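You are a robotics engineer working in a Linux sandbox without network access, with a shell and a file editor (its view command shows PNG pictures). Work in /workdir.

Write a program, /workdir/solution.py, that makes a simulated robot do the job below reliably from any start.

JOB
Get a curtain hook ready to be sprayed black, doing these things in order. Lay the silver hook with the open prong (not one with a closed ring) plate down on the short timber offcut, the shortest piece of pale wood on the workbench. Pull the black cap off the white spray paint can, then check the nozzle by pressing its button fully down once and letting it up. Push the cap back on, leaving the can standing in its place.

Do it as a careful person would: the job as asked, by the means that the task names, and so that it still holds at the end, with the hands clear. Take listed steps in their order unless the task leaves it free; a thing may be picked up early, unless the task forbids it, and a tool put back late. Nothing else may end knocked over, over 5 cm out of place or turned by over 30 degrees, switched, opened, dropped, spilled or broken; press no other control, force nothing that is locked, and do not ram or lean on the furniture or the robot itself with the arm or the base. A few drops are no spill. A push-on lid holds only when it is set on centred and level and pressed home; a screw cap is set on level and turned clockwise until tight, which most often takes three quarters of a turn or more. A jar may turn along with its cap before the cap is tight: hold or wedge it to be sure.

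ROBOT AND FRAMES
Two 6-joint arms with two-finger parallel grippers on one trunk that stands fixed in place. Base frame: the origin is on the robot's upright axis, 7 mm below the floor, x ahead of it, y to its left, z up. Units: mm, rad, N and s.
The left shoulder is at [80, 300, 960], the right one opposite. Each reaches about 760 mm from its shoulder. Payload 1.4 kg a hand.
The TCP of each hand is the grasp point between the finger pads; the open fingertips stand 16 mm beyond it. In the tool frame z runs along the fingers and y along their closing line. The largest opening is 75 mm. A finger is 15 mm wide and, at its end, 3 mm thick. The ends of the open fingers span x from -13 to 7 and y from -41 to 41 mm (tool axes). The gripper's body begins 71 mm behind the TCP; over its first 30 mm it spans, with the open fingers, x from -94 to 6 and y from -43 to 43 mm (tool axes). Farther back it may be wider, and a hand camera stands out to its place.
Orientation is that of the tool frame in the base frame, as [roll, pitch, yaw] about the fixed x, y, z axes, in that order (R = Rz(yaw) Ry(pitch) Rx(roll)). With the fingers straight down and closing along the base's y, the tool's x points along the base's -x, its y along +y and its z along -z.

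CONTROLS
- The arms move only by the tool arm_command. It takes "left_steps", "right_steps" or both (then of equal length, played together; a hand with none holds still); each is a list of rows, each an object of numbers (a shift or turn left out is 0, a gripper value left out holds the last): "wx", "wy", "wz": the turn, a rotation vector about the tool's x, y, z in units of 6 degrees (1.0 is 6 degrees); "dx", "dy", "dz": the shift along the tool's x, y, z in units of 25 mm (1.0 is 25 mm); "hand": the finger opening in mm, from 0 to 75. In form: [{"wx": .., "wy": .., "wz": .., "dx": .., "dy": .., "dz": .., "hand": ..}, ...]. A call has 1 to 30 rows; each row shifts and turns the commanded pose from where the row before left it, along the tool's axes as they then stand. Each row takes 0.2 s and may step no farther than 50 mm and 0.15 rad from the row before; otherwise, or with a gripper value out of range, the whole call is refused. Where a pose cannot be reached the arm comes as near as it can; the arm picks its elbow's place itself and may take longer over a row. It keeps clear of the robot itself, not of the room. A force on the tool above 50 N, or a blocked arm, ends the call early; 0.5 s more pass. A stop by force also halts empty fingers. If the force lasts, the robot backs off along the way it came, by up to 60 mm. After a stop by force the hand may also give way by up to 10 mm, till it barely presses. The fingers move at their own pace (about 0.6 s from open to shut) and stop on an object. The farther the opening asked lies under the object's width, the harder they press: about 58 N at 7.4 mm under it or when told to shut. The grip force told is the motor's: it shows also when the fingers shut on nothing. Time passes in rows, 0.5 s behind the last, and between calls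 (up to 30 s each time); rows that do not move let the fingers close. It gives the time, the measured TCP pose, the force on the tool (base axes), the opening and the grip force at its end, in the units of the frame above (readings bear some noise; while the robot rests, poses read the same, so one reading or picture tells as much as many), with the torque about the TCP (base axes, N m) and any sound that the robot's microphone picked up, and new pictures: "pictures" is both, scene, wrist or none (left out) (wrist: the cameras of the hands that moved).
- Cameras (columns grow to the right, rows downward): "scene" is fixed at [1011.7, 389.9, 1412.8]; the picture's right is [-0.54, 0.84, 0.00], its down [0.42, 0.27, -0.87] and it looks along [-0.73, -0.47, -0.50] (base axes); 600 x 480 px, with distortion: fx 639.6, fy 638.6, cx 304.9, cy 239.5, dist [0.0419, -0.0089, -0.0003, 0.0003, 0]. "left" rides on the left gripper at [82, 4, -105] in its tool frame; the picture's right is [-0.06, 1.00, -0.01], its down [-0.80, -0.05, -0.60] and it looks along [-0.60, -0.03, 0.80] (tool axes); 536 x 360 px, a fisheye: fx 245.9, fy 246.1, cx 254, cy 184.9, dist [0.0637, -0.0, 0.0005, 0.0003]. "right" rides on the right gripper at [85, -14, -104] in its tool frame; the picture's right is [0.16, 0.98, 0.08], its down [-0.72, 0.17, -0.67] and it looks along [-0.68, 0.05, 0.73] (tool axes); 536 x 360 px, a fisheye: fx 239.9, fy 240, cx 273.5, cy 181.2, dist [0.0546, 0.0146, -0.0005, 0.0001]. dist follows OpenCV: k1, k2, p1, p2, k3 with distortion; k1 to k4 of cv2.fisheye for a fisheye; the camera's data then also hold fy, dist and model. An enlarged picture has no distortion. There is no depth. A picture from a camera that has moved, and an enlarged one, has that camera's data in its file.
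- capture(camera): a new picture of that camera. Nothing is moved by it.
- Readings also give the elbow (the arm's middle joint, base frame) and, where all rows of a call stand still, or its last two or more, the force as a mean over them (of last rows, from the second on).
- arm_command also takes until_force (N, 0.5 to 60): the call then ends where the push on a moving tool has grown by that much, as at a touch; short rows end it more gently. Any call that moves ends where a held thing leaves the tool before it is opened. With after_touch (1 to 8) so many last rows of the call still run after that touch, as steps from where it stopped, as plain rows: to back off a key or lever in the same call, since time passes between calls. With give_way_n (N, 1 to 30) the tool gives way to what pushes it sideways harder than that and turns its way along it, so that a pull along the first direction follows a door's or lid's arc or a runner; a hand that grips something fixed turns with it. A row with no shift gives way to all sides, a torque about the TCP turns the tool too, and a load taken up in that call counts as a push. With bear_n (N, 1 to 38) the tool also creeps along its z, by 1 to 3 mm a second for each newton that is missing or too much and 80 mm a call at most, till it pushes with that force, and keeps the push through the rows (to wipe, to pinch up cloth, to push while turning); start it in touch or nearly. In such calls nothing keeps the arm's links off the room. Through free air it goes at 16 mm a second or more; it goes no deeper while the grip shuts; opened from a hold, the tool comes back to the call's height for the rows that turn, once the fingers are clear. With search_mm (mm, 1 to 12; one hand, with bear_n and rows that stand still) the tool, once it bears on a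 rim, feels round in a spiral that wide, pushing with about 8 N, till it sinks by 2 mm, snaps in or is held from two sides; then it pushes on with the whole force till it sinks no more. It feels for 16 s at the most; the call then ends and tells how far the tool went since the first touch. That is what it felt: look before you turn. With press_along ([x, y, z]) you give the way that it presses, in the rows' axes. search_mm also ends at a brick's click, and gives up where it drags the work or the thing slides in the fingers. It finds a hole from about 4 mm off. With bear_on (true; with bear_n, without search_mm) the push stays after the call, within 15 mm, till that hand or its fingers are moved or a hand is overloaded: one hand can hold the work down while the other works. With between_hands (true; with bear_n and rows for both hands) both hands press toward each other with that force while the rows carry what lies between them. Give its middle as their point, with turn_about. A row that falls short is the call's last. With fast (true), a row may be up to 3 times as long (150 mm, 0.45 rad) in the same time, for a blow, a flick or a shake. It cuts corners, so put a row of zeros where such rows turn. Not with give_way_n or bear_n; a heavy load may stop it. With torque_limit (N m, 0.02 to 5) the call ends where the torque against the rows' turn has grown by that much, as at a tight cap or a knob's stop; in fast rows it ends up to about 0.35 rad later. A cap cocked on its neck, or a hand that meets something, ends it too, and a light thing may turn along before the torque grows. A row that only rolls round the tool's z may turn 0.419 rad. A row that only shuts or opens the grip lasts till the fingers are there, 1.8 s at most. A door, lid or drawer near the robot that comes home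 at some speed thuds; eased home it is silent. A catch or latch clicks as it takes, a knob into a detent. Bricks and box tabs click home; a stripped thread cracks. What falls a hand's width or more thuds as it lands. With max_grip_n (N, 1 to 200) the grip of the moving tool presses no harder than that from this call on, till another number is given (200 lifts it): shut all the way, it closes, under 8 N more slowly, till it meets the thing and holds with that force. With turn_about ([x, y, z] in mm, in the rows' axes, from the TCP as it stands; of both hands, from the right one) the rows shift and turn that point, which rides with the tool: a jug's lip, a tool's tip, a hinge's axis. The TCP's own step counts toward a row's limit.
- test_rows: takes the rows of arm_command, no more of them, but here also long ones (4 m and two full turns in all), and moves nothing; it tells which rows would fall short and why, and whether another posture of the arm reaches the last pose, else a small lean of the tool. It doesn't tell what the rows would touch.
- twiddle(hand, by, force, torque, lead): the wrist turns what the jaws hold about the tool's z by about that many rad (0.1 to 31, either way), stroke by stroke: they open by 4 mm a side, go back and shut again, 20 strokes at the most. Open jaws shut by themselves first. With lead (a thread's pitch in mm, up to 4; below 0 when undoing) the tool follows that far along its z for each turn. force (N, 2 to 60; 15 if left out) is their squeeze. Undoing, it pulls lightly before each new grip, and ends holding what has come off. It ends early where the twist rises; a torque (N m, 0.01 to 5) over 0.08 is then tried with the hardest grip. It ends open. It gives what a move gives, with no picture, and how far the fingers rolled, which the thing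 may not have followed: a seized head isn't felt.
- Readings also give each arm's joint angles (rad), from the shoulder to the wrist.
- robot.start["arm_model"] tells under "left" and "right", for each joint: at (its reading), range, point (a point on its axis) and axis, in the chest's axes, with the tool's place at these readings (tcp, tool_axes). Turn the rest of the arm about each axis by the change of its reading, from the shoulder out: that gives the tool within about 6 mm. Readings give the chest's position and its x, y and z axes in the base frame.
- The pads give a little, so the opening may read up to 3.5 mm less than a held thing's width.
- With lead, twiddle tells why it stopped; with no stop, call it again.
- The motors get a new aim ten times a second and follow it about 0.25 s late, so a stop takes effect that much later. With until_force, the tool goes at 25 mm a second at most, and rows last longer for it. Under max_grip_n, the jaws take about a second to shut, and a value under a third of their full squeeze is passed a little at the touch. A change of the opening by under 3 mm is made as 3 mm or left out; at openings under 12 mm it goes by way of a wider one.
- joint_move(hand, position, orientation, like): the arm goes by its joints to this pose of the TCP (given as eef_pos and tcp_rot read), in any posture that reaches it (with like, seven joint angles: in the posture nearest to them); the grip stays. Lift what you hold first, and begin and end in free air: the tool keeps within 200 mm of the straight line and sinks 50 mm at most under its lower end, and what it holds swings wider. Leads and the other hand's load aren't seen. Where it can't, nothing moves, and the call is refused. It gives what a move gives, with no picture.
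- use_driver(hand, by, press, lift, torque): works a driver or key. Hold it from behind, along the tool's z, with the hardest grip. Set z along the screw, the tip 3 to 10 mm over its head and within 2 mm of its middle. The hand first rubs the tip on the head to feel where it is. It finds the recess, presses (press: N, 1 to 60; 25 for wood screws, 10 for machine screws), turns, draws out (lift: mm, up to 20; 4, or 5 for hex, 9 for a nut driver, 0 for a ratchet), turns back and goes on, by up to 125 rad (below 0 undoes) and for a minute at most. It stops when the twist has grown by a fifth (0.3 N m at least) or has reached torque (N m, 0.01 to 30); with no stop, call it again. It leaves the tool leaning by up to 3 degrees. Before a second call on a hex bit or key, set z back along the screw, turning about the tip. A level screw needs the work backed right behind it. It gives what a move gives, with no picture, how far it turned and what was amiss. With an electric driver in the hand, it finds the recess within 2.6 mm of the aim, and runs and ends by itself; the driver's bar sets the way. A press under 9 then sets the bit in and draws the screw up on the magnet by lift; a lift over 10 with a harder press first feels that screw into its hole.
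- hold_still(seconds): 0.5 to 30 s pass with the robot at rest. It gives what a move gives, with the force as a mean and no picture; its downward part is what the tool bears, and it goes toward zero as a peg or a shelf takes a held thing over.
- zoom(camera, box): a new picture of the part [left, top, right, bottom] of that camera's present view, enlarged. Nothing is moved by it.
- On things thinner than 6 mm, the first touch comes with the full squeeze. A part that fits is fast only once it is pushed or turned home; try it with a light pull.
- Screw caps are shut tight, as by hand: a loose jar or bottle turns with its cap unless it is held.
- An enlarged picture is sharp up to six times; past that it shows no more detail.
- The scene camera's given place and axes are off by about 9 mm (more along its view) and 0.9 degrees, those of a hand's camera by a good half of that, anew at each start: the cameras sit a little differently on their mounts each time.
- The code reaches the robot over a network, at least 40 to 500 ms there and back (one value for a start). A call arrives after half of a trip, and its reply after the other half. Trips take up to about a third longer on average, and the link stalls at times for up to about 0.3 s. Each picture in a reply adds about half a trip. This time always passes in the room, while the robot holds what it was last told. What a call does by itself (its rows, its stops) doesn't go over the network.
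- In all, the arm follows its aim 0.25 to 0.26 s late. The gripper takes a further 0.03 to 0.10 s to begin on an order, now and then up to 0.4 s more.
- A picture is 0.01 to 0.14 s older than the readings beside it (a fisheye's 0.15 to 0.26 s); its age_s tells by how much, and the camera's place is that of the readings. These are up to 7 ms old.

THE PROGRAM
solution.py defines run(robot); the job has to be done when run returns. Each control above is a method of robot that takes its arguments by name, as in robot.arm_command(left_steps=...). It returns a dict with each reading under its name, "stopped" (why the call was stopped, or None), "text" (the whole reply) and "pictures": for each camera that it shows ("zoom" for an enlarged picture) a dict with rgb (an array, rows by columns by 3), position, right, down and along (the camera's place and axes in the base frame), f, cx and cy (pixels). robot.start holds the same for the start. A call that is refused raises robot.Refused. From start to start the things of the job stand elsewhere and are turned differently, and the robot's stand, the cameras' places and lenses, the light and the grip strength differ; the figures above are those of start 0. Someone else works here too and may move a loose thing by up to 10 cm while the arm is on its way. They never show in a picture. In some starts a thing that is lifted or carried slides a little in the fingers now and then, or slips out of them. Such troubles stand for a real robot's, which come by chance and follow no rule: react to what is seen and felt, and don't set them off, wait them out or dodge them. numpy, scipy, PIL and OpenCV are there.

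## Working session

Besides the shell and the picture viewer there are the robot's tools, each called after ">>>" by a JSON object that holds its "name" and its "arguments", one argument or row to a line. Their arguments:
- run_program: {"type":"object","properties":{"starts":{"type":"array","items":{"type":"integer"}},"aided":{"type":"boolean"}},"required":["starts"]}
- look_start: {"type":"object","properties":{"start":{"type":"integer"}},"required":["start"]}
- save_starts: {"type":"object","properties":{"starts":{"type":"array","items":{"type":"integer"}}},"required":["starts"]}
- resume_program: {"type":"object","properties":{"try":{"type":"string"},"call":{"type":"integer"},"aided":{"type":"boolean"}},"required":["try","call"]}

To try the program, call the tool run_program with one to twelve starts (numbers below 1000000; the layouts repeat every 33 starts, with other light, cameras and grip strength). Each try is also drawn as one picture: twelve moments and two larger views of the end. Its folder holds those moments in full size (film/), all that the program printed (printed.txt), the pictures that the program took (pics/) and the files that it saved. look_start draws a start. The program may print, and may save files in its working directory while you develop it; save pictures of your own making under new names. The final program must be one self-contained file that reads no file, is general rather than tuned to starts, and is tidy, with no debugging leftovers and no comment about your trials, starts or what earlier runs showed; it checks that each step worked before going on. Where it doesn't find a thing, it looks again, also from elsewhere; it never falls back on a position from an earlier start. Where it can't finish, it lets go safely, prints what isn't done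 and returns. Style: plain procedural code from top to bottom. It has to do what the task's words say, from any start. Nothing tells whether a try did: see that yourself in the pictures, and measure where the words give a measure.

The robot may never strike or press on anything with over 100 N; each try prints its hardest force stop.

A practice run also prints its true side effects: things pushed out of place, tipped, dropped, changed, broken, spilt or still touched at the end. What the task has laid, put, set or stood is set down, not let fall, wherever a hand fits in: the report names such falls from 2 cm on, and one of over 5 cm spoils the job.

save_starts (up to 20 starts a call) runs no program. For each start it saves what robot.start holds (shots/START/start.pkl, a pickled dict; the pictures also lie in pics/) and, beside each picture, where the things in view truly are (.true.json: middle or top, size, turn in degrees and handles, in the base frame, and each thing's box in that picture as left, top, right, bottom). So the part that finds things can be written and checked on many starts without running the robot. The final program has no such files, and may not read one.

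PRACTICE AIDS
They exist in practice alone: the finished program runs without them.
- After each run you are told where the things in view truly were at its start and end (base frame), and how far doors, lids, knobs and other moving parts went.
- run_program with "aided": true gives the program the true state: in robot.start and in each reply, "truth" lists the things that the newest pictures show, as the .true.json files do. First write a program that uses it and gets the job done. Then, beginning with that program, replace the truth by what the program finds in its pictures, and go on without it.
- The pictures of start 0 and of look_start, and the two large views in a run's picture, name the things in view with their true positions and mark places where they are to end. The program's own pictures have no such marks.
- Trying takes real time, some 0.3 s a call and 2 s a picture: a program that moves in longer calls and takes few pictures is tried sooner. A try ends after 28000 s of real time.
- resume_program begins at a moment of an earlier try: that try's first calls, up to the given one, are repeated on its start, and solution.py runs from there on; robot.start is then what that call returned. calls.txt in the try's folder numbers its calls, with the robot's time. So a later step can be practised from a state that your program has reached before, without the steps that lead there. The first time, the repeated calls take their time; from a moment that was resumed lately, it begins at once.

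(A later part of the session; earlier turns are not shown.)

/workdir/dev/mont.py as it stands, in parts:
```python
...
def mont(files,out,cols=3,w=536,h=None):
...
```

>>> {"name": "run_program", "arguments": {
  "starts": [224,225,226,227,228,229,230,231,232,247,238,240]
}}

```text
start 224: the program ran to its end; ended at 450 s after 212 calls; force stops 0; side effects: none; picture: runs/037_start224/film.png
truly, at the start (base frame, mm): open hook middle [419.0, 245.0, 824.0], turned 10.0 degrees; timber offcut middle [454.0, 54.0, 820.0], turned -73.0 degrees; spray paint can middle [547.0, -135.0, 891.0], turned 78.0 degrees; glue bottle middle [456.0, -306.0, 889.0], turned 147.0 degrees; ring hook middle [658.0, 222.0, 811.0], turned -78.0 degrees; hook ring middle [680.0, 227.0, 807.0], turned to -7.0 degrees (shut -7.0, open 187.0); spray can cap middle [547.0, -135.0, 984.0], turned 78.0 degrees; wood screw middle [609.0, 74.0, 804.0], turned -19.0 degrees; ring hook middle [673.0, 122.0, 811.0], turned -114.0 degrees; hook ring middle [693.0, 113.0, 807.0], turned to -7.0 degrees (shut -7.0, open 187.0); pilot bit middle [664.0, -211.0, 859.0], turned -66.0 degrees; bit block middle [664.0, -211.0, 818.0], turned -66.0 degrees; long driver bit middle [680.0, -247.0, 849.0], turned -66.0 degrees; two-by-four middle [648.0, 592.0, 820.0], turned -85.0 degrees; wood screw middle [709.0, 65.0, 804.0], turned 149.0 degrees; ring hook middle [784.0, 238.0, 811.0], turned -88.0 degrees
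truly, at the end (base frame, mm): open hook middle [452.0, 53.0, 862.0], turned -73.0 degrees; timber offcut middle [454.0, 54.0, 820.0], turned -73.0 degrees; spray paint can middle [547.0, -135.0, 891.0], turned 79.0 degrees; spray can cap middle [547.0, -135.0, 984.0], turned 98.0 degrees; glue bottle middle [456.0, -306.0, 889.0], turned 147.0 degrees; pilot bit middle [664.0, -211.0, 859.0], turned -66.0 degrees; bit block middle [664.0, -211.0, 818.0], turned -66.0 degrees; ring hook middle [658.0, 222.0, 811.0], turned -78.0 degrees; long driver bit middle [680.0, -247.0, 849.0], turned -66.0 degrees; blue drill speed switch middle [742.0, -55.0, 1077.0], slid to 0.0 (shut 0.0, open 13.0); blue cordless drill middle [734.0, -56.0, 968.0], turned -80.0 degrees; ring hook middle [673.0, 122.0, 811.0], turned -114.0 degrees; hook ring middle [680.0, 227.0, 807.0], turned to -7.0 degrees (shut -7.0, open 187.0); blue drill direction switch middle [750.0, -59.0, 999.0], slid to 5.0 (shut -5.0, open 5.0)
truly, parts that move: hook ring turns from -7 (shut) to 187 (open) degrees: -7 at the start, -7 to -7 on the way, -7 at the end; hook ring turns from -7 (shut) to 187 (open) degrees: -7 at the start, -7 to -7 on the way, -7 at the end; hook ring turns from -7 (shut) to 187 (open) degrees: -7 at the start, -7 to -7 on the way, -7 at the end; blue drill speed switch slides from 0 (shut) to 13 (open) mm: 0 at the start, 0 to 0 on the way, 0 at the end; blue drill direction switch slides from -5 (shut) to 5 (open) mm: 5 at the start, 5 to 5 on the way, 5 at the end; blue drill trigger slides from 0 (shut) to 9 (open) mm: -0 at the start, -0 to -0 on the way, -0 at the end; hook ring turns from -7 (shut) to 187 (open) degrees: -7 at the start, -7 to -7 on the way, -7 at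 the end; hook ring turns from -7 (shut) to 187 (open) degrees: -7 at the start, -7 to -7 on the way, -7 at the end
The hook lies on the offcut and the can is capped again.

start 225: the program ran to its end; ended at 467 s after 205 calls; force stops 0; side effects: none; picture: runs/037_start225/film.png
truly, at the start (base frame, mm): open hook middle [435.0, 189.0, 820.0], turned -167.0 degrees; timber offcut middle [525.0, 9.0, 816.0], turned -159.0 degrees; spray paint can middle [532.0, -215.0, 886.0], turned -43.0 degrees; glue bottle middle [457.0, 374.0, 884.0], turned 158.0 degrees; spray can cap middle [532.0, -215.0, 980.0], turned -43.0 degrees; pilot bit middle [661.0, -295.0, 854.0], turned -93.0 degrees; long driver bit middle [659.0, -335.0, 844.0], turned -93.0 degrees; bit block middle [661.0, -295.0, 814.0], turned -93.0 degrees; drill battery middle [777.0, -381.0, 826.0], turned -84.0 degrees; ring hook middle [702.0, 211.0, 807.0], turned -91.0 degrees; drill battery middle [740.0, -77.0, 826.0], turned -85.0 degrees; blue cordless drill middle [751.0, -77.0, 963.0], turned -85.0 degrees; hook ring middle [725.0, 211.0, 802.0], turned to -7.0 degrees (shut -7.0, open 187.0); blue drill direction switch middle [766.0, -80.0, 994.0], slid to 5.0 (shut -5.0, open 5.0)
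truly, at the end (base frame, mm): open hook middle [525.0, 7.0, 858.0], turned -160.0 degrees; timber offcut middle [526.0, 9.0, 816.0], turned -159.0 degrees; spray paint can middle [532.0, -214.0, 886.0], turned -43.0 degrees; spray can cap middle [532.0, -214.0, 980.0], turned -6.0 degrees; glue bottle middle [457.0, 374.0, 884.0], turned 158.0 degrees; pilot bit middle [661.0, -295.0, 854.0], turned -93.0 degrees; long driver bit middle [659.0, -335.0, 844.0], turned -93.0 degrees; bit block middle [661.0, -295.0, 814.0], turned -93.0 degrees
truly, parts that move: hook ring turns from -7 (shut) to 187 (open) degrees: -7 at the start, -7 to -7 on the way, -7 at the end; blue drill direction switch slides from -5 (shut) to 5 (open) mm: 5 at the start, 5 to 5 on the way, 5 at the end; blue drill speed switch slides from 0 (shut) to 13 (open) mm: 0 at the start, 0 to 0 on the way, 0 at the end; blue drill trigger slides from 0 (shut) to 9 (open) mm: -0 at the start, -0 to -0 on the way, -0 at the end; hook ring turns from -7 (shut) to 187 (open) degrees: -7 at the start, -7 to -7 on the way, -7 at the end; hook ring turns from -7 (shut) to 187 (open) degrees: -7 at the start, -7 to -7 on the way, -7 at the end; hook ring turns from -7 (shut) to 187 (open) degrees: -7 at the start, -7 to -7 on the way, -7 at the end; hook ring turns from -7 (shut) to 187 (open) degrees: -7 at the start, -7 to -7 on the way, -7 at the end
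The hook lies on the offcut and the can is capped again.

start 226: the program ran to its end; ended at 447 s after 206 calls; force stops 0; side effects: none; picture: runs/037_start226/film.png
truly, at the start (base frame, mm): open hook middle [412.0, 323.0, 820.0], turned 37.0 degrees; timber offcut middle [504.0, 56.0, 816.0], turned 176.0 degrees; spray paint can middle [486.0, -69.0, 887.0], turned -83.0 degrees; glue bottle middle [548.0, 481.0, 885.0], turned 136.0 degrees; spray can cap middle [486.0, -69.0, 980.0], turned -83.0 degrees; ring hook middle [673.0, 273.0, 807.0], turned -99.0 degrees; hook ring middle [695.0, 270.0, 803.0], turned to -7.0 degrees (shut -7.0, open 187.0); wood screw middle [631.0, 111.0, 800.0], turned 9.0 degrees; ring hook middle [680.0, 166.0, 807.0], turned -52.0 degrees; hook ring middle [698.0, 180.0, 803.0], turned to -7.0 degrees (shut -7.0, open 187.0); drill battery middle [749.0, -346.0, 827.0], turned -51.0 degrees; long driver bit middle [744.0, -209.0, 845.0], turned -110.0 degrees; ring hook middle [769.0, 286.0, 807.0], turned -141.0 degrees; pilot bit middle [757.0, -171.0, 855.0], turned -110.0 degrees; wood screw middle [710.0, 80.0, 800.0], turned 166.0 degrees; bit block middle [757.0, -171.0, 814.0], turned -110.0 degrees
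truly, at the end (base frame, mm): open hook middle [681.0, 417.0, 858.0], turned 116.0 degrees; timber offcut middle [504.0, 56.0, 816.0], turned 176.0 degrees; spray paint can middle [488.0, -70.0, 887.0], turned -83.0 degrees; spray can cap middle [488.0, -70.0, 980.0], turned -121.0 degrees; glue bottle middle [548.0, 481.0, 885.0], turned 136.0 degrees; ring hook middle [673.0, 273.0, 807.0], turned -99.0 degrees
truly, parts that move: hook ring turns from -7 (shut) to 187 (open) degrees: -7 at the start, -7 to -7 on the way, -7 at the end; hook ring turns from -7 (shut) to 187 (open) degrees: -7 at the start, -7 to -7 on the way, -7 at the end; blue drill speed switch slides from 0 (shut) to 13 (open) mm: 0 at the start, 0 to 0 on the way, 0 at the end; blue drill direction switch slides from -5 (shut) to 5 (open) mm: 5 at the start, 5 to 5 on the way, 5 at the end; hook ring turns from -7 (shut) to 187 (open) degrees: -7 at the start, -7 to -7 on the way, -7 at the end; blue drill trigger slides from 0 (shut) to 9 (open) mm: -0 at the start, -0 to -0 on the way, -0 at the end; hook ring turns from -7 (shut) to 187 (open) degrees: -7 at the start, -7 to -7 on the way, -7 at the end; hook ring turns from -7 (shut) to 187 (open) degrees: -7 at the start, -7 to -7 on the way, -7 at the end
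The hook lies on the offcut and the can is capped again.

start 227: the program ran to its end; ended at 436 s after 202 calls; force stops 0; side effects: none; picture: runs/037_start227/film.png
truly, at the start (base frame, mm): open hook middle [457.0, 189.0, 826.0], turned -38.0 degrees; timber offcut middle [583.0, 44.0, 821.0], turned 78.0 degrees; spray paint can middle [504.0, -106.0, 892.0], turned 59.0 degrees; glue bottle middle [555.0, -328.0, 890.0], turned 116.0 degrees; spray can cap middle [504.0, -106.0, 985.0], turned 59.0 degrees; long driver bit middle [708.0, -323.0, 850.0], turned -95.0 degrees; pilot bit middle [712.0, -283.0, 860.0], turned -95.0 degrees; bit block middle [712.0, -283.0, 819.0], turned -95.0 degrees; ring hook middle [715.0, 186.0, 813.0], turned -91.0 degrees; hook ring middle [737.0, 186.0, 808.0], turned to -7.0 degrees (shut -7.0, open 187.0); drill battery middle [740.0, -441.0, 832.0], turned -125.0 degrees; wood screw middle [659.0, 4.0, 806.0], turned -17.0 degrees; two-by-four middle [732.0, 556.0, 821.0], turned -89.0 degrees; drill battery middle [768.0, -98.0, 832.0], turned -84.0 degrees; blue cordless drill middle [779.0, -97.0, 969.0], turned -84.0 degrees
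truly, at the end (base frame, mm): open hook middle [583.0, 43.0, 864.0], turned -102.0 degrees; timber offcut middle [583.0, 44.0, 821.0], turned 78.0 degrees; spray paint can middle [503.0, -105.0, 892.0], turned 59.0 degrees; spray can cap middle [503.0, -105.0, 985.0], turned 110.0 degrees; glue bottle middle [555.0, -328.0, 890.0], turned 116.0 degrees
truly, parts that move: hook ring turns from -7 (shut) to 187 (open) degrees: -7 at the start, -7 to -7 on the way, -7 at the end; blue drill speed switch slides from 0 (shut) to 13 (open) mm: 0 at the start, 0 to 0 on the way, 0 at the end; blue drill direction switch slides from -5 (shut) to 5 (open) mm: 5 at the start, 5 to 5 on the way, 5 at the end; hook ring turns from -7 (shut) to 187 (open) degrees: -7 at the start, -7 to -7 on the way, -7 at the end; hook ring turns from -7 (shut) to 187 (open) degrees: -7 at the start, -7 to -7 on the way, -7 at the end; hook ring turns from -7 (shut) to 187 (open) degrees: -7 at the start, -7 to -7 on the way, -7 at the end; hook ring turns from -7 (shut) to 187 (open) degrees: -7 at the start, -7 to -7 on the way, -7 at the end; blue drill trigger slides from 0 (shut) to 9 (open) mm: -0 at the start, -0 to -0 on the way, -0 at the end
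The hook lies on the offcut and the can is capped again.

start 228: the program ran to its end; ended at 457 s after 206 calls; force stops 0; side effects: none; picture: runs/037_start228/film.png
truly, at the start (base frame, mm): open hook middle [491.0, 279.0, 823.0], turned 142.0 degrees; timber offcut middle [480.0, 59.0, 818.0], turned 4.0 degrees; spray paint can middle [520.0, -147.0, 889.0], turned 109.0 degrees; glue bottle middle [437.0, 493.0, 887.0], turned -88.0 degrees; spray can cap middle [520.0, -147.0, 982.0], turned 109.0 degrees; drill battery middle [671.0, -354.0, 829.0], turned -112.0 degrees; pilot bit middle [728.0, -225.0, 857.0], turned -65.0 degrees; bit block middle [728.0, -225.0, 816.0], turned -65.0 degrees; long driver bit middle [745.0, -261.0, 847.0], turned -65.0 degrees; drill battery middle [710.0, -58.0, 829.0], turned -83.0 degrees; blue cordless drill middle [720.0, -56.0, 966.0], turned -83.0 degrees; two-by-four middle [667.0, 596.0, 818.0], turned -88.0 degrees; wood screw middle [632.0, 49.0, 803.0], turned -3.0 degrees; blue drill direction switch middle [735.0, -59.0, 997.0], slid to 5.0 (shut -5.0, open 5.0); blue drill lamp switch middle [751.0, -46.0, 880.0], slid to 0.0 (shut 0.0, open 13.0); blue drill trigger middle [757.0, -52.0, 974.0], slid to -0.0 (shut 0.0, open 9.0)
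truly, at the end (base frame, mm): open hook middle [482.0, 56.0, 861.0], turned -176.0 degrees; timber offcut middle [480.0, 59.0, 818.0], turned 4.0 degrees; spray paint can middle [520.0, -150.0, 889.0], turned 108.0 degrees; spray can cap middle [520.0, -150.0, 982.0], turned 158.0 degrees; glue bottle middle [437.0, 493.0, 887.0], turned -88.0 degrees; ring hook middle [645.0, 221.0, 810.0], turned -131.0 degrees; hook ring middle [662.0, 206.0, 805.0], turned to -7.0 degrees (shut -7.0, open 187.0); wood screw middle [632.0, 49.0, 803.0], turned -3.0 degrees; blue drill speed switch middle [728.0, -55.0, 1075.0], slid to 0.0 (shut 0.0, open 13.0); blue cordless drill middle [720.0, -56.0, 966.0], turned -83.0 degrees; ring hook middle [674.0, 134.0, 810.0], turned -79.0 degrees; blue drill direction switch middle [735.0, -59.0, 997.0], slid to 5.0 (shut -5.0, open 5.0); hook ring middle [696.0, 138.0, 805.0], turned to -7.0 degrees (shut -7.0, open 187.0)
truly, parts that move: blue drill direction switch slides from -5 (shut) to 5 (open) mm: 5 at the start, 5 to 5 on the way, 5 at the end; blue drill lamp switch slides from 0 (shut) to 13 (open) mm: 0 at the start, 0 to 0 on the way, 0 at the end; blue drill trigger slides from 0 (shut) to 9 (open) mm: -0 at the start, -0 to -0 on the way, -0 at the end; blue drill speed switch slides from 0 (shut) to 13 (open) mm: 0 at the start, 0 to 0 on the way, 0 at the end; hook ring turns from -7 (shut) to 187 (open) degrees: -7 at the start, -7 to -7 on the way, -7 at the end; hook ring turns from -7 (shut) to 187 (open) degrees: -7 at the start, -7 to -7 on the way, -7 at the end; hook ring turns from -7 (shut) to 187 (open) degrees: -7 at the start, -7 to -7 on the way, -7 at the end; blue drill clutch collar turns from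 0 (shut) to 300 (open) degrees: 120 at the start, 120 to 120 on the way, 120 at the end
The hook lies on the offcut and the can is capped again.

start 229: the program ran to its end; ended at 477 s after 211 calls; force stops 0; side effects: none; picture: runs/037_start229/film.png
truly, at the start (base frame, mm): open hook middle [577.0, 197.0, 833.0], turned 150.0 degrees; timber offcut middle [540.0, 37.0, 829.0], turned 123.0 degrees; spray paint can middle [531.0, -137.0, 899.0], turned 102.0 degrees; glue bottle middle [555.0, -324.0, 897.0], turned 49.0 degrees; spray can cap middle [531.0, -137.0, 993.0], turned 102.0 degrees; pilot bit middle [684.0, -259.0, 867.0], turned -77.0 degrees; bit block middle [684.0, -259.0, 827.0], turned -77.0 degrees; long driver bit middle [694.0, -298.0, 857.0], turned -77.0 degrees; ring hook middle [734.0, 166.0, 820.0], turned -99.0 degrees; wood screw middle [657.0, -41.0, 813.0], turned -33.0 degrees; hook ring middle [756.0, 163.0, 815.0], turned to -7.0 degrees (shut -7.0, open 187.0); drill battery middle [760.0, -122.0, 839.0], turned -89.0 degrees; ring hook middle [747.0, 72.0, 820.0], turned -71.0 degrees; blue cordless drill middle [771.0, -122.0, 976.0], turned -89.0 degrees; drill battery middle [798.0, -452.0, 839.0], turned -131.0 degrees; wood screw middle [729.0, -32.0, 813.0], turned 168.0 degrees
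truly, at the end (base frame, mm): open hook middle [541.0, 36.0, 871.0], turned 123.0 degrees; timber offcut middle [540.0, 37.0, 829.0], turned 123.0 degrees; spray paint can middle [532.0, -137.0, 899.0], turned 102.0 degrees; spray can cap middle [532.0, -137.0, 993.0], turned 122.0 degrees; glue bottle middle [555.0, -324.0, 897.0], turned 49.0 degrees; pilot bit middle [684.0, -259.0, 867.0], turned -77.0 degrees; bit block middle [684.0, -259.0, 827.0], turned -77.0 degrees; blue cordless drill middle [771.0, -122.0, 976.0], turned -89.0 degrees; wood screw middle [657.0, -41.0, 813.0], turned -33.0 degrees
truly, parts that move: hook ring turns from -7 (shut) to 187 (open) degrees: -7 at the start, -7 to -7 on the way, -7 at the end; blue drill direction switch slides from -5 (shut) to 5 (open) mm: 5 at the start, 5 to 5 on the way, 5 at the end; blue drill lamp switch slides from 0 (shut) to 13 (open) mm: 0 at the start, 0 to 0 on the way, 0 at the end; blue drill speed switch slides from 0 (shut) to 13 (open) mm: 0 at the start, 0 to 0 on the way, 0 at the end; blue drill trigger slides from 0 (shut) to 9 (open) mm: -0 at the start, -0 to -0 on the way, -0 at the end; hook ring turns from -7 (shut) to 187 (open) degrees: -7 at the start, -7 to -7 on the way, -7 at the end; hook ring turns from -7 (shut) to 187 (open) degrees: -7 at the start, -7 to -7 on the way, -7 at the end; hook ring turns from -7 (shut) to 187 (open) degrees: -7 at the start, -7 to -7 on the way, -7 at the end
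The hook lies on the offcut and the can is capped again.

start 230: the program ran to its end; ended at 398 s after 193 calls; force stops 0; side effects: none; picture: runs/037_start230/film.png
truly, at the start (base frame, mm): open hook middle [517.0, 161.0, 815.0], turned 175.0 degrees; timber offcut middle [515.0, 47.0, 811.0], turned 5.0 degrees; spray paint can middle [434.0, -107.0, 881.0], turned 173.0 degrees; glue bottle middle [551.0, -329.0, 879.0], turned 149.0 degrees; spray can cap middle [434.0, -107.0, 975.0], turned 173.0 degrees; long driver bit middle [643.0, -298.0, 839.0], turned -143.0 degrees; pilot bit middle [675.0, -274.0, 849.0], turned -143.0 degrees; ring hook middle [657.0, 220.0, 802.0], turned -82.0 degrees; bit block middle [675.0, -274.0, 809.0], turned -143.0 degrees; hook ring middle [679.0, 223.0, 798.0], turned to -7.0 degrees (shut -7.0, open 187.0); ring hook middle [670.0, 123.0, 802.0], turned -108.0 degrees; hook ring middle [691.0, 116.0, 798.0], turned to -7.0 degrees (shut -7.0, open 187.0); drill battery middle [752.0, -347.0, 822.0], turned -58.0 degrees; two-by-four middle [661.0, 591.0, 811.0], turned -86.0 degrees; wood screw middle [661.0, 18.0, 795.0], turned 27.0 degrees; ring hook middle [787.0, 234.0, 802.0], turned -105.0 degrees
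truly, at the end (base frame, mm): open hook middle [513.0, 45.0, 853.0], turned -175.0 degrees; timber offcut middle [515.0, 47.0, 811.0], turned 5.0 degrees; spray paint can middle [434.0, -107.0, 881.0], turned 172.0 degrees; spray can cap middle [434.0, -107.0, 975.0], turned 104.0 degrees; glue bottle middle [551.0, -329.0, 879.0], turned 149.0 degrees; long driver bit middle [643.0, -298.0, 839.0], turned -143.0 degrees; ring hook middle [657.0, 220.0, 802.0], turned -82.0 degrees; pilot bit middle [675.0, -274.0, 849.0], turned -143.0 degrees; hook ring middle [679.0, 223.0, 798.0], turned to -7.0 degrees (shut -7.0, open 187.0); ring hook middle [670.0, 123.0, 802.0], turned -108.0 degrees; blue cordless drill middle [738.0, -59.0, 959.0], turned -81.0 degrees; bit block middle [675.0, -274.0, 809.0], turned -143.0 degrees
truly, parts that move: hook ring turns from -7 (shut) to 187 (open) degrees: -7 at the start, -7 to -7 on the way, -7 at the end; hook ring turns from -7 (shut) to 187 (open) degrees: -7 at the start, -7 to -7 on the way, -7 at the end; blue drill direction switch slides from -5 (shut) to 5 (open) mm: 5 at the start, 5 to 5 on the way, 5 at the end; blue drill speed switch slides from 0 (shut) to 13 (open) mm: 0 at the start, 0 to 0 on the way, 0 at the end; hook ring turns from -7 (shut) to 187 (open) degrees: -7 at the start, -7 to -7 on the way, -7 at the end; hook ring turns from -7 (shut) to 187 (open) degrees: -7 at the start, -7 to -7 on the way, -7 at the end; hook ring turns from -7 (shut) to 187 (open) degrees: -7 at the start, -7 to -7 on the way, -7 at the end; blue drill lamp switch slides from 0 (shut) to 13 (open) mm: 0 at the start, 0 to 0 on the way, 0 at the end
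The hook lies on the offcut and the can is capped again.

start 231: the program ran to its end; ended at 433 s after 201 calls; force stops 0; side effects: none; picture: runs/037_start231/film.png
truly, at the start (base frame, mm): open hook middle [466.0, 198.0, 830.0], turned -19.0 degrees; timber offcut middle [560.0, -21.0, 826.0], turned -163.0 degrees; spray paint can middle [550.0, -151.0, 896.0], turned 59.0 degrees; glue bottle middle [575.0, 297.0, 894.0], turned 168.0 degrees; spray can cap middle [550.0, -151.0, 990.0], turned 59.0 degrees; pilot bit middle [710.0, -304.0, 864.0], turned -58.0 degrees; bit block middle [710.0, -304.0, 824.0], turned -58.0 degrees; long driver bit middle [731.0, -338.0, 854.0], turned -58.0 degrees; ring hook middle [733.0, 194.0, 817.0], turned -22.0 degrees; hook ring middle [742.0, 214.0, 812.0], turned to -7.0 degrees (shut -7.0, open 187.0); ring hook middle [724.0, 90.0, 817.0], turned -80.0 degrees; hook ring middle [746.0, 93.0, 812.0], turned to -7.0 degrees (shut -7.0, open 187.0); two-by-four middle [726.0, 562.0, 826.0], turned -87.0 degrees; wood screw middle [703.0, -10.0, 810.0], turned -17.0 degrees; drill battery middle [785.0, -90.0, 836.0], turned -82.0 degrees
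truly, at the end (base frame, mm): open hook middle [557.0, -22.0, 868.0], turned -2.0 degrees; timber offcut middle [560.0, -21.0, 826.0], turned -163.0 degrees; spray paint can middle [551.0, -151.0, 896.0], turned 58.0 degrees; spray can cap middle [551.0, -151.0, 990.0], turned 66.0 degrees; glue bottle middle [575.0, 297.0, 894.0], turned 168.0 degrees
truly, parts that move: hook ring turns from -7 (shut) to 187 (open) degrees: -7 at the start, -7 to -7 on the way, -7 at the end; hook ring turns from -7 (shut) to 187 (open) degrees: -7 at the start, -7 to -7 on the way, -7 at the end; hook ring turns from -7 (shut) to 187 (open) degrees: -7 at the start, -7 to -7 on the way, -7 at the end; blue drill speed switch slides from 0 (shut) to 13 (open) mm: 0 at the start, 0 to 0 on the way, 0 at the end; blue drill direction switch slides from -5 (shut) to 5 (open) mm: 5 at the start, 5 to 5 on the way, 5 at the end; hook ring turns from -7 (shut) to 187 (open) degrees: -7 at the start, -7 to -7 on the way, -7 at the end; hook ring turns from -7 (shut) to 187 (open) degrees: -7 at the start, -7 to -7 on the way, -7 at the end; blue drill lamp switch slides from 0 (shut) to 13 (open) mm: 0 at the start, 0 to 0 on the way, 0 at the end
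The hook lies on the offcut and the can is capped again.

start 232: the program ran to its end; ended at 665 s after 304 calls; force stops 0; side effects: none; picture: runs/037_start232/film.png
truly, at the start (base frame, mm): open hook middle [625.0, 193.0, 817.0], turned -83.0 degrees; timber offcut middle [500.0, 132.0, 812.0], turned -50.0 degrees; spray paint can middle [593.0, -194.0, 883.0], turned -44.0 degrees; glue bottle middle [566.0, -390.0, 881.0], turned 175.0 degrees; spray can cap middle [593.0, -194.0, 976.0], turned -44.0 degrees; ring hook middle [699.0, 247.0, 804.0], turned -72.0 degrees; hook ring middle [721.0, 254.0, 799.0], turned to -7.0 degrees (shut -7.0, open 187.0); ring hook middle [702.0, 142.0, 804.0], turned -136.0 degrees; wood screw middle [652.0, 55.0, 797.0], turned -18.0 degrees; hook ring middle [718.0, 126.0, 799.0], turned to -7.0 degrees (shut -7.0, open 187.0); drill battery middle [785.0, -355.0, 823.0], turned -116.0 degrees; pilot bit middle [795.0, -183.0, 851.0], turned -57.0 degrees; two-by-four middle [663.0, 616.0, 812.0], turned -82.0 degrees; bit block middle [795.0, -183.0, 810.0], turned -57.0 degrees; ring hook middle [806.0, 272.0, 804.0], turned -37.0 degrees; wood screw middle [735.0, 54.0, 797.0], turned 155.0 degrees
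truly, at the end (base frame, mm): open hook middle [500.0, 131.0, 855.0], turned -50.0 degrees; timber offcut middle [500.0, 132.0, 812.0], turned -50.0 degrees; spray paint can middle [591.0, -190.0, 883.0], turned -44.0 degrees; spray can cap middle [591.0, -190.0, 976.0], turned -16.0 degrees; glue bottle middle [566.0, -390.0, 881.0], turned 175.0 degrees
truly, parts that move: hook ring turns from -7 (shut) to 187 (open) degrees: -7 at the start, -7 to -7 on the way, -7 at the end; hook ring turns from -7 (shut) to 187 (open) degrees: -7 at the start, -7 to -7 on the way, -7 at the end; hook ring turns from -7 (shut) to 187 (open) degrees: -7 at the start, -7 to -7 on the way, -7 at the end; blue drill speed switch slides from 0 (shut) to 13 (open) mm: 0 at the start, 0 to 0 on the way, 0 at the end; blue drill direction switch slides from -5 (shut) to 5 (open) mm: 5 at the start, 5 to 5 on the way, 5 at the end; hook ring turns from -7 (shut) to 187 (open) degrees: -7 at the start, -7 to -7 on the way, -7 at the end; hook ring turns from -7 (shut) to 187 (open) degrees: -7 at the start, -7 to -7 on the way, -7 at the end; blue drill lamp switch slides from 0 (shut) to 13 (open) mm: 0 at the start, 0 to 0 on the way, 0 at the end
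The hook lies on the offcut and the can is capped again.

start 247: the program ran to its end; ended at 419 s after 199 calls; force stops 0; side effects: none; picture: runs/037_start247/film.png
truly, at the start (base frame, mm): open hook middle [514.0, 138.0, 814.0], turned -119.0 degrees; timber offcut middle [461.0, -32.0, 810.0], turned -172.0 degrees; spray paint can middle [426.0, -225.0, 880.0], turned -123.0 degrees; spray can cap middle [426.0, -225.0, 974.0], turned -123.0 degrees; glue bottle middle [532.0, -448.0, 878.0], turned 170.0 degrees; pilot bit middle [664.0, -268.0, 848.0], turned -75.0 degrees; bit block middle [664.0, -268.0, 808.0], turned -75.0 degrees; long driver bit middle [674.0, -307.0, 838.0], turned -75.0 degrees; drill battery middle [686.0, -126.0, 821.0], turned -87.0 degrees; drill battery middle [730.0, -437.0, 821.0], turned -70.0 degrees; blue cordless drill middle [696.0, -126.0, 958.0], turned -87.0 degrees; wood screw middle [595.0, -31.0, 794.0], turned 6.0 degrees; blue drill direction switch middle [711.0, -130.0, 988.0], slid to 5.0 (shut -5.0, open 5.0); ring hook middle [657.0, 155.0, 801.0], turned -41.0 degrees; hook ring middle [671.0, 171.0, 797.0], turned to -7.0 degrees (shut -7.0, open 187.0); blue drill trigger middle [733.0, -124.0, 966.0], slid to -0.0 (shut 0.0, open 9.0)
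truly, at the end (base frame, mm): open hook middle [461.0, -34.0, 852.0], turned -172.0 degrees; timber offcut middle [461.0, -32.0, 810.0], turned -172.0 degrees; spray paint can middle [429.0, -225.0, 880.0], turned -123.0 degrees; spray can cap middle [429.0, -225.0, 974.0], turned -152.0 degrees; blue drill speed switch middle [704.0, -126.0, 1067.0], slid to 0.0 (shut 0.0, open 13.0); blue cordless drill middle [696.0, -126.0, 958.0], turned -87.0 degrees; glue bottle middle [532.0, -448.0, 878.0], turned 170.0 degrees; pilot bit middle [664.0, -268.0, 848.0], turned -75.0 degrees; wood screw middle [595.0, -31.0, 794.0], turned 6.0 degrees; bit block middle [664.0, -268.0, 808.0], turned -75.0 degrees; long driver bit middle [674.0, -307.0, 838.0], turned -75.0 degrees; drill battery middle [686.0, -126.0, 821.0], turned -87.0 degrees; blue drill clutch collar middle [779.0, -122.0, 1031.0], turned to 120.0 degrees (shut 0.0, open 300.0); ring hook middle [657.0, 155.0, 801.0], turned -41.0 degrees; hook ring middle [671.0, 171.0, 797.0], turned to -7.0 degrees (shut -7.0, open 187.0); ring hook middle [651.0, 55.0, 801.0], turned -67.0 degrees
truly, parts that move: blue drill direction switch slides from -5 (shut) to 5 (open) mm: 5 at the start, 5 to 5 on the way, 5 at the end; hook ring turns from -7 (shut) to 187 (open) degrees: -7 at the start, -7 to -7 on the way, -7 at the end; blue drill trigger slides from 0 (shut) to 9 (open) mm: -0 at the start, -0 to -0 on the way, -0 at the end; blue drill speed switch slides from 0 (shut) to 13 (open) mm: 0 at the start, 0 to 0 on the way, 0 at the end; blue drill clutch collar turns from 0 (shut) to 300 (open) degrees: 120 at the start, 120 to 120 on the way, 120 at the end; blue drill chuck turns from 0 (shut) to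 360 (open) degrees: -0 at the start, -0 to -0 on the way, -0 at the end; blue drill lamp switch slides from 0 (shut) to 13 (open) mm: 0 at the start, 0 to 0 on the way, 0 at the end; hook ring turns from -7 (shut) to 187 (open) degrees: -7 at the start, -7 to -7 on the way, -7 at the end
The hook lies on the offcut and the can is capped again.

start 238: the program ran to its end; ended at 605 s after 308 calls; force stops 0; side effects: none; picture: runs/037_start238/film.png
truly, at the start (base frame, mm): open hook middle [489.0, 254.0, 829.0], turned 126.0 degrees; timber offcut middle [529.0, 53.0, 825.0], turned -156.0 degrees; spray paint can middle [650.0, -119.0, 896.0], turned -83.0 degrees; glue bottle middle [610.0, 386.0, 894.0], turned 167.0 degrees; long driver bit middle [706.0, -246.0, 854.0], turned -115.0 degrees; ring hook middle [704.0, 260.0, 817.0], turned -22.0 degrees; hook ring middle [712.0, 281.0, 812.0], turned to -7.0 degrees (shut -7.0, open 187.0); spray can cap middle [650.0, -119.0, 989.0], turned -83.0 degrees; pilot bit middle [723.0, -210.0, 864.0], turned -115.0 degrees; bit block middle [723.0, -210.0, 823.0], turned -115.0 degrees; ring hook middle [723.0, 152.0, 817.0], turned -136.0 degrees; hook ring middle [739.0, 136.0, 812.0], turned to -7.0 degrees (shut -7.0, open 187.0); wood screw middle [705.0, 55.0, 809.0], turned 10.0 degrees; drill battery middle [809.0, -274.0, 836.0], turned -37.0 degrees; wood screw middle [774.0, 93.0, 809.0], turned 136.0 degrees; ring hook middle [836.0, 270.0, 817.0], turned -86.0 degrees
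truly, at the end (base frame, mm): open hook middle [527.0, 52.0, 867.0], turned -156.0 degrees; timber offcut middle [529.0, 53.0, 825.0], turned -156.0 degrees; spray paint can middle [646.0, -121.0, 896.0], turned -82.0 degrees; spray can cap middle [646.0, -121.0, 989.0], turned -76.0 degrees; glue bottle middle [610.0, 386.0, 894.0], turned 167.0 degrees; long driver bit middle [706.0, -246.0, 854.0], turned -115.0 degrees; ring hook middle [704.0, 260.0, 817.0], turned -22.0 degrees; pilot bit middle [723.0, -210.0, 864.0], turned -115.0 degrees
truly, parts that move: hook ring turns from -7 (shut) to 187 (open) degrees: -7 at the start, -7 to -7 on the way, -7 at the end; hook ring turns from -7 (shut) to 187 (open) degrees: -7 at the start, -7 to -7 on the way, -7 at the end; hook ring turns from -7 (shut) to 187 (open) degrees: -7 at the start, -7 to -7 on the way, -7 at the end; blue drill speed switch slides from 0 (shut) to 13 (open) mm: 0 at the start, 0 to 0 on the way, 0 at the end; hook ring turns from -7 (shut) to 187 (open) degrees: -7 at the start, -7 to -7 on the way, -7 at the end; hook ring turns from -7 (shut) to 187 (open) degrees: -7 at the start, -7 to -7 on the way, -7 at the end; blue drill clutch collar turns from 0 (shut) to 300 (open) degrees: 120 at the start, 120 to 120 on the way, 120 at the end; blue drill chuck turns from 0 (shut) to 360 (open) degrees: -0 at the start, -0 to -0 on the way, -0 at the end
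The hook lies on the offcut and the can is capped again.

start 240: the program ran to its end; ended at 582 s after 289 calls; force stops 0; side effects: none; picture: runs/037_start240/film.png
truly, at the start (base frame, mm): open hook middle [435.0, 320.0, 825.0], turned 56.0 degrees; timber offcut middle [469.0, 102.0, 821.0], turned 32.0 degrees; spray paint can middle [560.0, -69.0, 892.0], turned -60.0 degrees; glue bottle middle [640.0, -277.0, 890.0], turned 167.0 degrees; ring hook middle [635.0, 278.0, 812.0], turned -82.0 degrees; hook ring middle [657.0, 281.0, 808.0], turned to -7.0 degrees (shut -7.0, open 187.0); ring hook middle [637.0, 185.0, 812.0], turned -84.0 degrees; hook ring middle [659.0, 188.0, 808.0], turned to -7.0 degrees (shut -7.0, open 187.0); spray can cap middle [560.0, -69.0, 985.0], turned -60.0 degrees; wood screw middle [595.0, 81.0, 805.0], turned 49.0 degrees; long driver bit middle [686.0, -196.0, 850.0], turned -134.0 degrees; pilot bit middle [714.0, -167.0, 860.0], turned -134.0 degrees; wood screw middle [695.0, 136.0, 805.0], turned 160.0 degrees; bit block middle [714.0, -167.0, 819.0], turned -134.0 degrees; ring hook middle [739.0, 306.0, 812.0], turned -34.0 degrees; hook ring middle [752.0, 325.0, 808.0], turned to -7.0 degrees (shut -7.0, open 187.0)
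truly, at the end (base frame, mm): open hook middle [465.0, 100.0, 863.0], turned 32.0 degrees; timber offcut middle [469.0, 102.0, 821.0], turned 32.0 degrees; spray paint can middle [557.0, -70.0, 892.0], turned -61.0 degrees; spray can cap middle [557.0, -70.0, 985.0], turned -79.0 degrees; glue bottle middle [640.0, -277.0, 890.0], turned 167.0 degrees; wood screw middle [595.0, 81.0, 805.0], turned 49.0 degrees; ring hook middle [637.0, 185.0, 812.0], turned -84.0 degrees; ring hook middle [635.0, 278.0, 812.0], turned -82.0 degrees; hook ring middle [659.0, 188.0, 808.0], turned to -7.0 degrees (shut -7.0, open 187.0); blue drill speed switch middle [714.0, 2.0, 1078.0], slid to 0.0 (shut 0.0, open 13.0); hook ring middle [657.0, 281.0, 808.0], turned to -7.0 degrees (shut -7.0, open 187.0); blue cordless drill middle [707.0, 1.0, 969.0], turned -80.0 degrees; long driver bit middle [686.0, -196.0, 850.0], turned -134.0 degrees; blue drill direction switch middle [722.0, -1.0, 1000.0], slid to 5.0 (shut -5.0, open 5.0); wood screw middle [695.0, 136.0, 805.0], turned 160.0 degrees; pilot bit middle [714.0, -167.0, 860.0], turned -134.0 degrees
truly, parts that move: hook ring turns from -7 (shut) to 187 (open) degrees: -7 at the start, -7 to -7 on the way, -7 at the end; hook ring turns from -7 (shut) to 187 (open) degrees: -7 at the start, -7 to -7 on the way, -7 at the end; hook ring turns from -7 (shut) to 187 (open) degrees: -7 at the start, -7 to -7 on the way, -7 at the end; hook ring turns from -7 (shut) to 187 (open) degrees: -7 at the start, -7 to -7 on the way, -7 at the end; blue drill speed switch slides from 0 (shut) to 13 (open) mm: 0 at the start, 0 to 0 on the way, 0 at the end; blue drill direction switch slides from -5 (shut) to 5 (open) mm: 5 at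 the start, 5 to 5 on the way, 5 at the end; blue drill trigger slides from 0 (shut) to 9 (open) mm: -0 at the start, -0 to -0 on the way, -0 at the end; hook ring turns from -7 (shut) to 187 (open) degrees: -7 at the start, -7 to -7 on the way, -7 at the end
The hook lies on the offcut and the can is capped again.
```

```bash
cd /workdir; python3 - <<'E'
import glob,sys
sys.path.insert(0,'dev')
from mont import mont
z=sorted(glob.glob('runs/037_start226/pics/*.png'))
L=[f for f in z if 'left' in f][1:6]
mont(L+z[-3:-2],'dev/m.png',3,450,320)
E
cat src/40_shapes.py src/30_calibrate.py
```

```text
# ---------------------------------------------------------------- outlines of the things

def eye_in(pose, view):
    return (view.pose[:3, 3] - pose[:3, 3]) @ pose[:3, :3]


def spokes(angles):
    return np.stack([np.cos(angles), np.sin(angles), 0 * angles], -1)


def arc_outline(centre, radius, angles, inward, shade):
    out = spokes(angles)
    return outline_rows(centre + radius * out, spokes(angles + np.pi / 2), -out if inward is None else inward, shade)


def rectangle_outline(size, shade, corner, counts):
    parts = []
    for axis, sign in ((0, -1), (0, 1), (1, -1), (1, 1)):
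        out, along = np.eye(3)[axis] * sign, np.eye(3)[1 - axis] * (size[1 - axis] / 2 - corner)
        middle = out * size[axis] / 2 + UP * size[2]
        parts.append(line_outline(middle - along, middle + along, -out, shade, counts[axis]))
    return np.vstack(parts)


def offcut_outline(pose, view):
    return placed(pose, rectangle_outline(OFFCUT - [1, 1, 0.5], PALE, 4, (12, 20)))


def plate_outline(pose, view):
    angles = np.arange(8) * np.pi / 4
    holes = [arc_outline([x, y, PLATE[2]], HOLE_RADIUS, angles, None, DARK)
             for x in (-HOLE_X, HOLE_X) for y in (-HOLE_Y, HOLE_Y)]
    return placed(pose, np.vstack([rectangle_outline(PLATE, PLAIN, 5, (9, 18))] + holes))


def rod_outline(middle, radius, eye):
    along = unit(np.gradient(middle, axis=0))
    side = unit(np.cross(along, middle - eye))
    return np.vstack([outline_rows(middle + k * radius * side, along, -k * side, PLAIN) for k in (-1, 1)])


def prong_line():
    angles = np.linspace(0, np.pi, 13)
    bend = np.c_[PRONG_BEND * (1 - np.cos(angles)), 0 * angles, PRONG_RISE + PRONG_BEND * np.sin(angles)]
    return np.r_[np.outer(np.linspace(9, PRONG_RISE - 4, 5), UP), bend,
                 np.linspace([2 * PRONG_BEND, 0, PRONG_RISE - 4], [2 * PRONG_BEND, 0, PRONG_END + 2], 2)]


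def prong_outline(pose, view):
    return placed(pose, rod_outline(prong_line(), PRONG_RADIUS, eye_in(pose, view)))


def hook_outline(pose, view):
    return np.r_[plate_outline(pose, view), prong_outline(pose, view)]


def facing(eye, radius):
    """The bearing of the eye from an upright cylinder, and half the angle of the side that it sees."""
    return np.arctan2(eye[1], eye[0]), np.arccos(np.clip(radius / np.hypot(eye[0], eye[1]), -0.99, 0.99))


def wall_outline(eye, low, high, shade, count):
    """The two flanks of a round wall between the (radius, height) pairs low and high."""
    bearing, half = facing(eye, low[0] + (high[0] - low[0]) * (eye[2] - low[1]) / (high[1] - low[1]))
    return np.vstack([line_outline(out * low[0] + UP * low[1], out * high[0] + UP * high[1], -out, shade, count)
                      for out in spokes(bearing + np.array([-half, half]))])


def rim_outline(eye, radius, height, near, inward, shade, count):
    """The near or the far part of a level circle on a round wall."""
    bearing, half = facing(eye, radius)
    bearing, half = (bearing, half) if near else (bearing + np.pi, np.pi - half)
    return arc_outline(UP * height, radius, bearing + np.linspace(-0.85, 0.85, count) * half, UP * inward, shade)


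def cap_outline(pose, view, rim=CAP_RIM):
    eye = eye_in(pose, view)
    top = CAP_TOP if np.hypot(eye[0], eye[1]) > CAP_RADIUS + 0.7 * (CAP_HEIGHT - eye[2]) else CAP_KNEE
    return placed(pose, np.r_[wall_outline(eye, rim, CAP_KNEE, DIM, 10),
                              rim_outline(eye, *rim, True, 1, DARK, 18),
                              rim_outline(eye, *top, True, -1, PLAIN, 10),
                              rim_outline(eye, *top, False, -1, DIM if eye[2] > CAP_HEIGHT else HIDDEN, 14)])


def parked_cap_outline(pose, view):
    return cap_outline(pose, view, (CAP_RADIUS, CAP_SINK))


def held_cap_outline(pose, view):
    """The cap, squeezed to the opening of the fingers."""
    rows, across = cap_outline(pose, view), view.pose[:3, :3] @ view.arm.mount[1, :3]
    rows[:, :3] -= max(1 - view.gap / CAP_WIDTH, 0) * np.outer((rows[:, :3] - pose[:3, 3]) @ across, across)
    return rows


def body_outline(pose, view):
    eye = eye_in(pose, view)
    return placed(pose, np.r_[wall_outline(eye, (CAN_RADIUS, BAND_LOW), (CAN_RADIUS, BAND_HIGH), DIM, 4),
                              wall_outline(eye, (CAN_RADIUS, BAND_HIGH), (CAN_RADIUS, LABEL_TOP + 5), PLAIN, 16),
                              rim_outline(eye, CAN_RADIUS, BAND_LOW, True, 1, DARK, 12),
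                              rim_outline(eye, CAN_RADIUS, BAND_HIGH, True, -1, DARK, 12),
                              rim_outline(eye, CAN_RADIUS, LABEL_TOP, True, 1, PLAIN, 14)])


def capped_can_outline(pose, view):
    return np.r_[body_outline(pose, view), cap_outline(pose @ frame(UP * CAP_SEAT), view)]


def neck_outline(pose, view):
    """The uncapped can without its button."""
    eye = eye_in(pose, view)
    sides = facing(eye, 0)[0] + np.radians(np.linspace(-125, 125, 20))
    dome = np.r_[wall_outline(eye, DOME_FOOT, DOME_KNEE, PLAIN, 6),
                 arc_outline(UP * DOME_TOP[1], DOME_TOP[0], sides, None, PLAIN)]
    return np.r_[body_outline(pose, view), placed(pose, dome)]


def button_outline(pose, view):
    eye, foot = eye_in(pose, view), (BUTTON_RADIUS, BUTTON_FOOT)
    return placed(pose, np.r_[wall_outline(eye, foot, (BUTTON_RADIUS, BUTTON_TOP - 1), PLAIN, 6),
                              rim_outline(eye, *foot, True, 1, PLAIN, 10),
                              rim_outline(eye, BUTTON_RADIUS - 0.7, BUTTON_TOP, eye[2] < BUTTON_TOP, -1, PLAIN, 8)])


def bare_can_outline(pose, view):
    return np.r_[neck_outline(pose, view), button_outline(pose, view)]


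def fit_pose(views, outline, pose, spread):
    """Refine a thing's pose. The spread is in mm for the shifts and in degrees for the turns."""
    spread = np.r_[spread[:3], np.radians(spread[3:])] + 1e-5
    change, marks = fit_outline(views, lambda v, view: outline(nudged(pose, v), view), spread)
    return nudged(pose, change), marks


def box_points(size):
    inner = np.maximum(size - [2 * GRAIN, 2 * GRAIN, GRAIN], 0)
    return grid(*[np.linspace(0, side, int(side / 10) + 2) for side in inner]).reshape(-1, 3) - inner * [0.5, 0.5, 0]


def drum_points(radius, height):
    ring = (radius - GRAIN) * spokes(np.arange(16) * np.pi / 8)
    return np.vstack([ring + UP * z for z in np.linspace(GRAIN, height - GRAIN, int(height / 10))])


def dress_can(can, capped):
    can.capped, can.outline = capped, capped_can_outline if capped else bare_can_outline
    can.points = np.r_[drum_points(CAN_RADIUS, CAP_SEAT + (CAP_HEIGHT if capped else 10)), drum_points(12, BUTTON_TOP)]


def make_things():
    """Each thing's outline, the points that fill it, the ball (middle, radius) to look at, and its play in a grip."""
    def thing(name, outline, points, height, radius, play=None):
        return Record(name=name, outline=outline, points=points, middle=UP * height, radius=radius,
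                      play=play, pose=None)
    return dict(offcut=thing("offcut", offcut_outline, box_points(OFFCUT), 38, 135),
                hook=thing("hook", hook_outline, np.r_[box_points(PLATE), prong_line()], 15, 72, [2, 2, 2, 3, 3, 3]),
                can=thing("can", capped_can_outline, drum_points(CAN_RADIUS, CAP_SEAT + CAP_HEIGHT), 140, 90),
                cap=thing("cap", cap_outline, drum_points(CAP_RADIUS, CAP_HEIGHT), 20, 62, [3, 3, 3, 4, 4, 0]))


# ---------------------------------------------------------------- calibration

def fingers_outline(gap):
    parts = []
    for side in (-1, 1):
        corners = (np.array(FINGER_OUTLINE) + [0, gap / 2, 0]) * [1, side, 1]
        inward = [[0, -side, 0]] * 2 + [[0, 0, -1]] + [[0, side, 0]] * 3
        parts += [line_outline(a, b, way, DARK, count)
                  for a, b, way, count in zip(corners, corners[1:], inward, (10, 16, 2, 6, 12, 8))]
    return np.vstack(parts)


def calibrate_mount(arm, views):
    """Find how the camera sits on the hand from the outline of the fingers."""
    given, fingers = arm.mount, fingers_outline(views[0].gap)
    for view in views:
        view.clear[3:-3, 3:-3] = 1
    change, marks = fit_outline(views, lambda v, view: placed(view.pose @ np.linalg.inv(nudged(given, v)), fingers),
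                                [4, 4, 5, 0.006, 0.006, 0.006])
    if share_found(marks) > 0.5:
        arm.mount = nudged(given, change)
    for view in views:
        view.pose, view.clear = forward(arm, view.joints + arm.offset)[0] @ arm.mount, clear_pixels(view)
    return share_found(marks) > 0.5


def local_contrast(image, valid, width):
    """The image less its local mean, scaled by its local spread."""
    def blur(values):
        return cv2.GaussianBlur(values * valid, (0, 0), width) / (cv2.GaussianBlur(valid, (0, 0), width) + 1e-6)
    detail = image - blur(image)
    return valid * detail / np.sqrt(blur(detail ** 2) + 0.02 ** 2)


def match_features(views, level):
    """Rows (view, other view, ray, other ray) of features that two views share.

    They are sought in the pictures as taken, and in the pictures laid flat at the given level."""
    floor = grid(np.arange(280, 1000, 1.5), np.arange(-680, 800, 1.5), [level])[:, :, 0]
    sift, matches = cv2.SIFT_create(1500, contrastThreshold=0.02), []
    for laid_flat in (False, True):
        features = []
        for view in views:
            height, width = view.clear.shape
            pixels = project(view, floor) if laid_flat else grid(range(height), range(width))[..., ::-1]
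            valid = (sample(view.clear, pixels) > 0.99).astype(np.float32)
            image = local_contrast(sample(view.log.mean(2), pixels), valid, 10)
            keys, codes = sift.detectAndCompute(np.clip(128 + 45 * image, 0, 255).astype(np.uint8),
                                                cv2.erode(valid.astype(np.uint8), np.ones((7, 7))))
            spots = sample(pixels.astype(np.float32), np.array([key.pt for key in keys]))
            features.append((pixel_rays(view, spots), codes))
        for i, (rays, codes) in enumerate(features):
            for j, (other_rays, other_codes) in enumerate(features[:i]):
                matches += [np.r_[i, j, rays[best.queryIdx], other_rays[best.trainIdx]]
                            for best, second in cv2.BFMatcher().knnMatch(codes, other_codes, 2)
                            if best.distance < 0.72 * second.distance]
    return np.array(matches)


def cross_rays(poses, matches):
    """For each match: the angle by which its rays miss, their crossing, and how sure its height is (mm/rad)."""
    first, second = poses[matches[:, 0].astype(int)], poses[matches[:, 1].astype(int)]
    a = np.einsum("nij,nj->ni", first[:, :3, :3], matches[:, 2:5])
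    b = np.einsum("nij,nj->ni", second[:, :3, :3], matches[:, 5:8])
    base, both = second[:, :3, 3] - first[:, :3, 3], np.cross(a, b)
    side_a, side_b = np.cross(base, a), np.cross(base, b)
    miss = (side_a * b).sum(1) / np.sqrt((side_a ** 2 + side_b ** 2).sum(1))
    sine = np.linalg.norm(both, axis=1) + 1e-9
    distance = (side_b * both).sum(1) / sine ** 2
    return miss, first[:, :3, 3] + a * distance[:, None], abs(distance) / sine


def lowest_level(heights, guess):
    """The lowest height near the guess at which many points lie."""
    levels = guess + np.arange(-60, 60)
    crowd = np.exp(-((heights - levels[:, None]) / 6) ** 2).sum(1)
    return levels[(crowd == ndimage.maximum_filter1d(crowd, 31)) & (crowd >= 0.3 * crowd.max())][0]


def calibrate_arms(arms, views, level):
    """Find the joints' offsets and the views' poses from shared features. Returns the bench's height."""
    matches, pixel = match_features(views, level), 1 / 245
    flex = [0.0015 + 0.006 * view.joints[1] ** 2 for view in views]  # a stretched arm bends more
    spread = np.r_[np.tile(JOINT_OFFSET_SPREAD, 2), np.repeat(flex, 6), np.full(6, 0.002), 30]

    def poses_of(values):
        values = values * spread
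        offsets, mounts = values[:-7].reshape(-1, 6), values[-7:-1].reshape(2, 3)
        return np.array([forward(view.arm, view.joints + offsets[view.arm.index] + play)[0]
                         @ frame([0, 0, 0], rot(mounts[view.arm.index])) @ view.arm.mount
                         for view, play in zip(views, offsets[2:])])

    def errors(values, on_bench, softness):
        miss, points, doubt = cross_rays(poses_of(values), matches)
        off = np.r_[miss, ((points[:, 2] - level - values[-1] * spread[-1]) / doubt)[on_bench]] / pixel
        return np.r_[np.sign(off) * np.sqrt(np.log1p((off / softness) ** 2)), values]

    hands = np.array([view.arm.index for view in views])[matches[:, :2].astype(int)]
    values, each_hand = np.zeros(len(spread)), [(hands == arm.index).all(1) for arm in arms]
    for softness, slab, groups in ((8, 0, []), (2, 0, []), (0.8, 0, []), (1.5, 12, each_hand), (0.6, 12, [True]),
                                   (0.5, 6, [True])):
        miss, points, doubt = cross_rays(poses_of(values), matches)
        good = (abs(miss) < 1.5 * pixel) & (doubt * pixel < 14) & (points[:, 0] < 1000) & (abs(points[:, 1]) < 600)
        on_bench = np.zeros(len(matches), bool)
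        for group in groups:
            height = lowest_level(points[good & group, 2], level)
            values[-1] = (height - level) / spread[-1]
            on_bench |= good & group & (abs(points[:, 2] - height) < slab)
        values = least_squares(errors, values, args=(on_bench, softness), max_nfev=12).x
    for view, pose in zip(views, poses_of(values)):
        view.pose = pose
    for arm, offset, turn in zip(arms, (values * spread)[:12].reshape(2, 6), (values * spread)[-7:-1].reshape(2, 3)):
        arm.offset, arm.mount = offset, frame([0, 0, 0], rot(turn)) @ arm.mount
    print("  ", len(matches), good.sum(), on_bench.sum())  #DBG
    return level + values[-1] * spread[-1]
```

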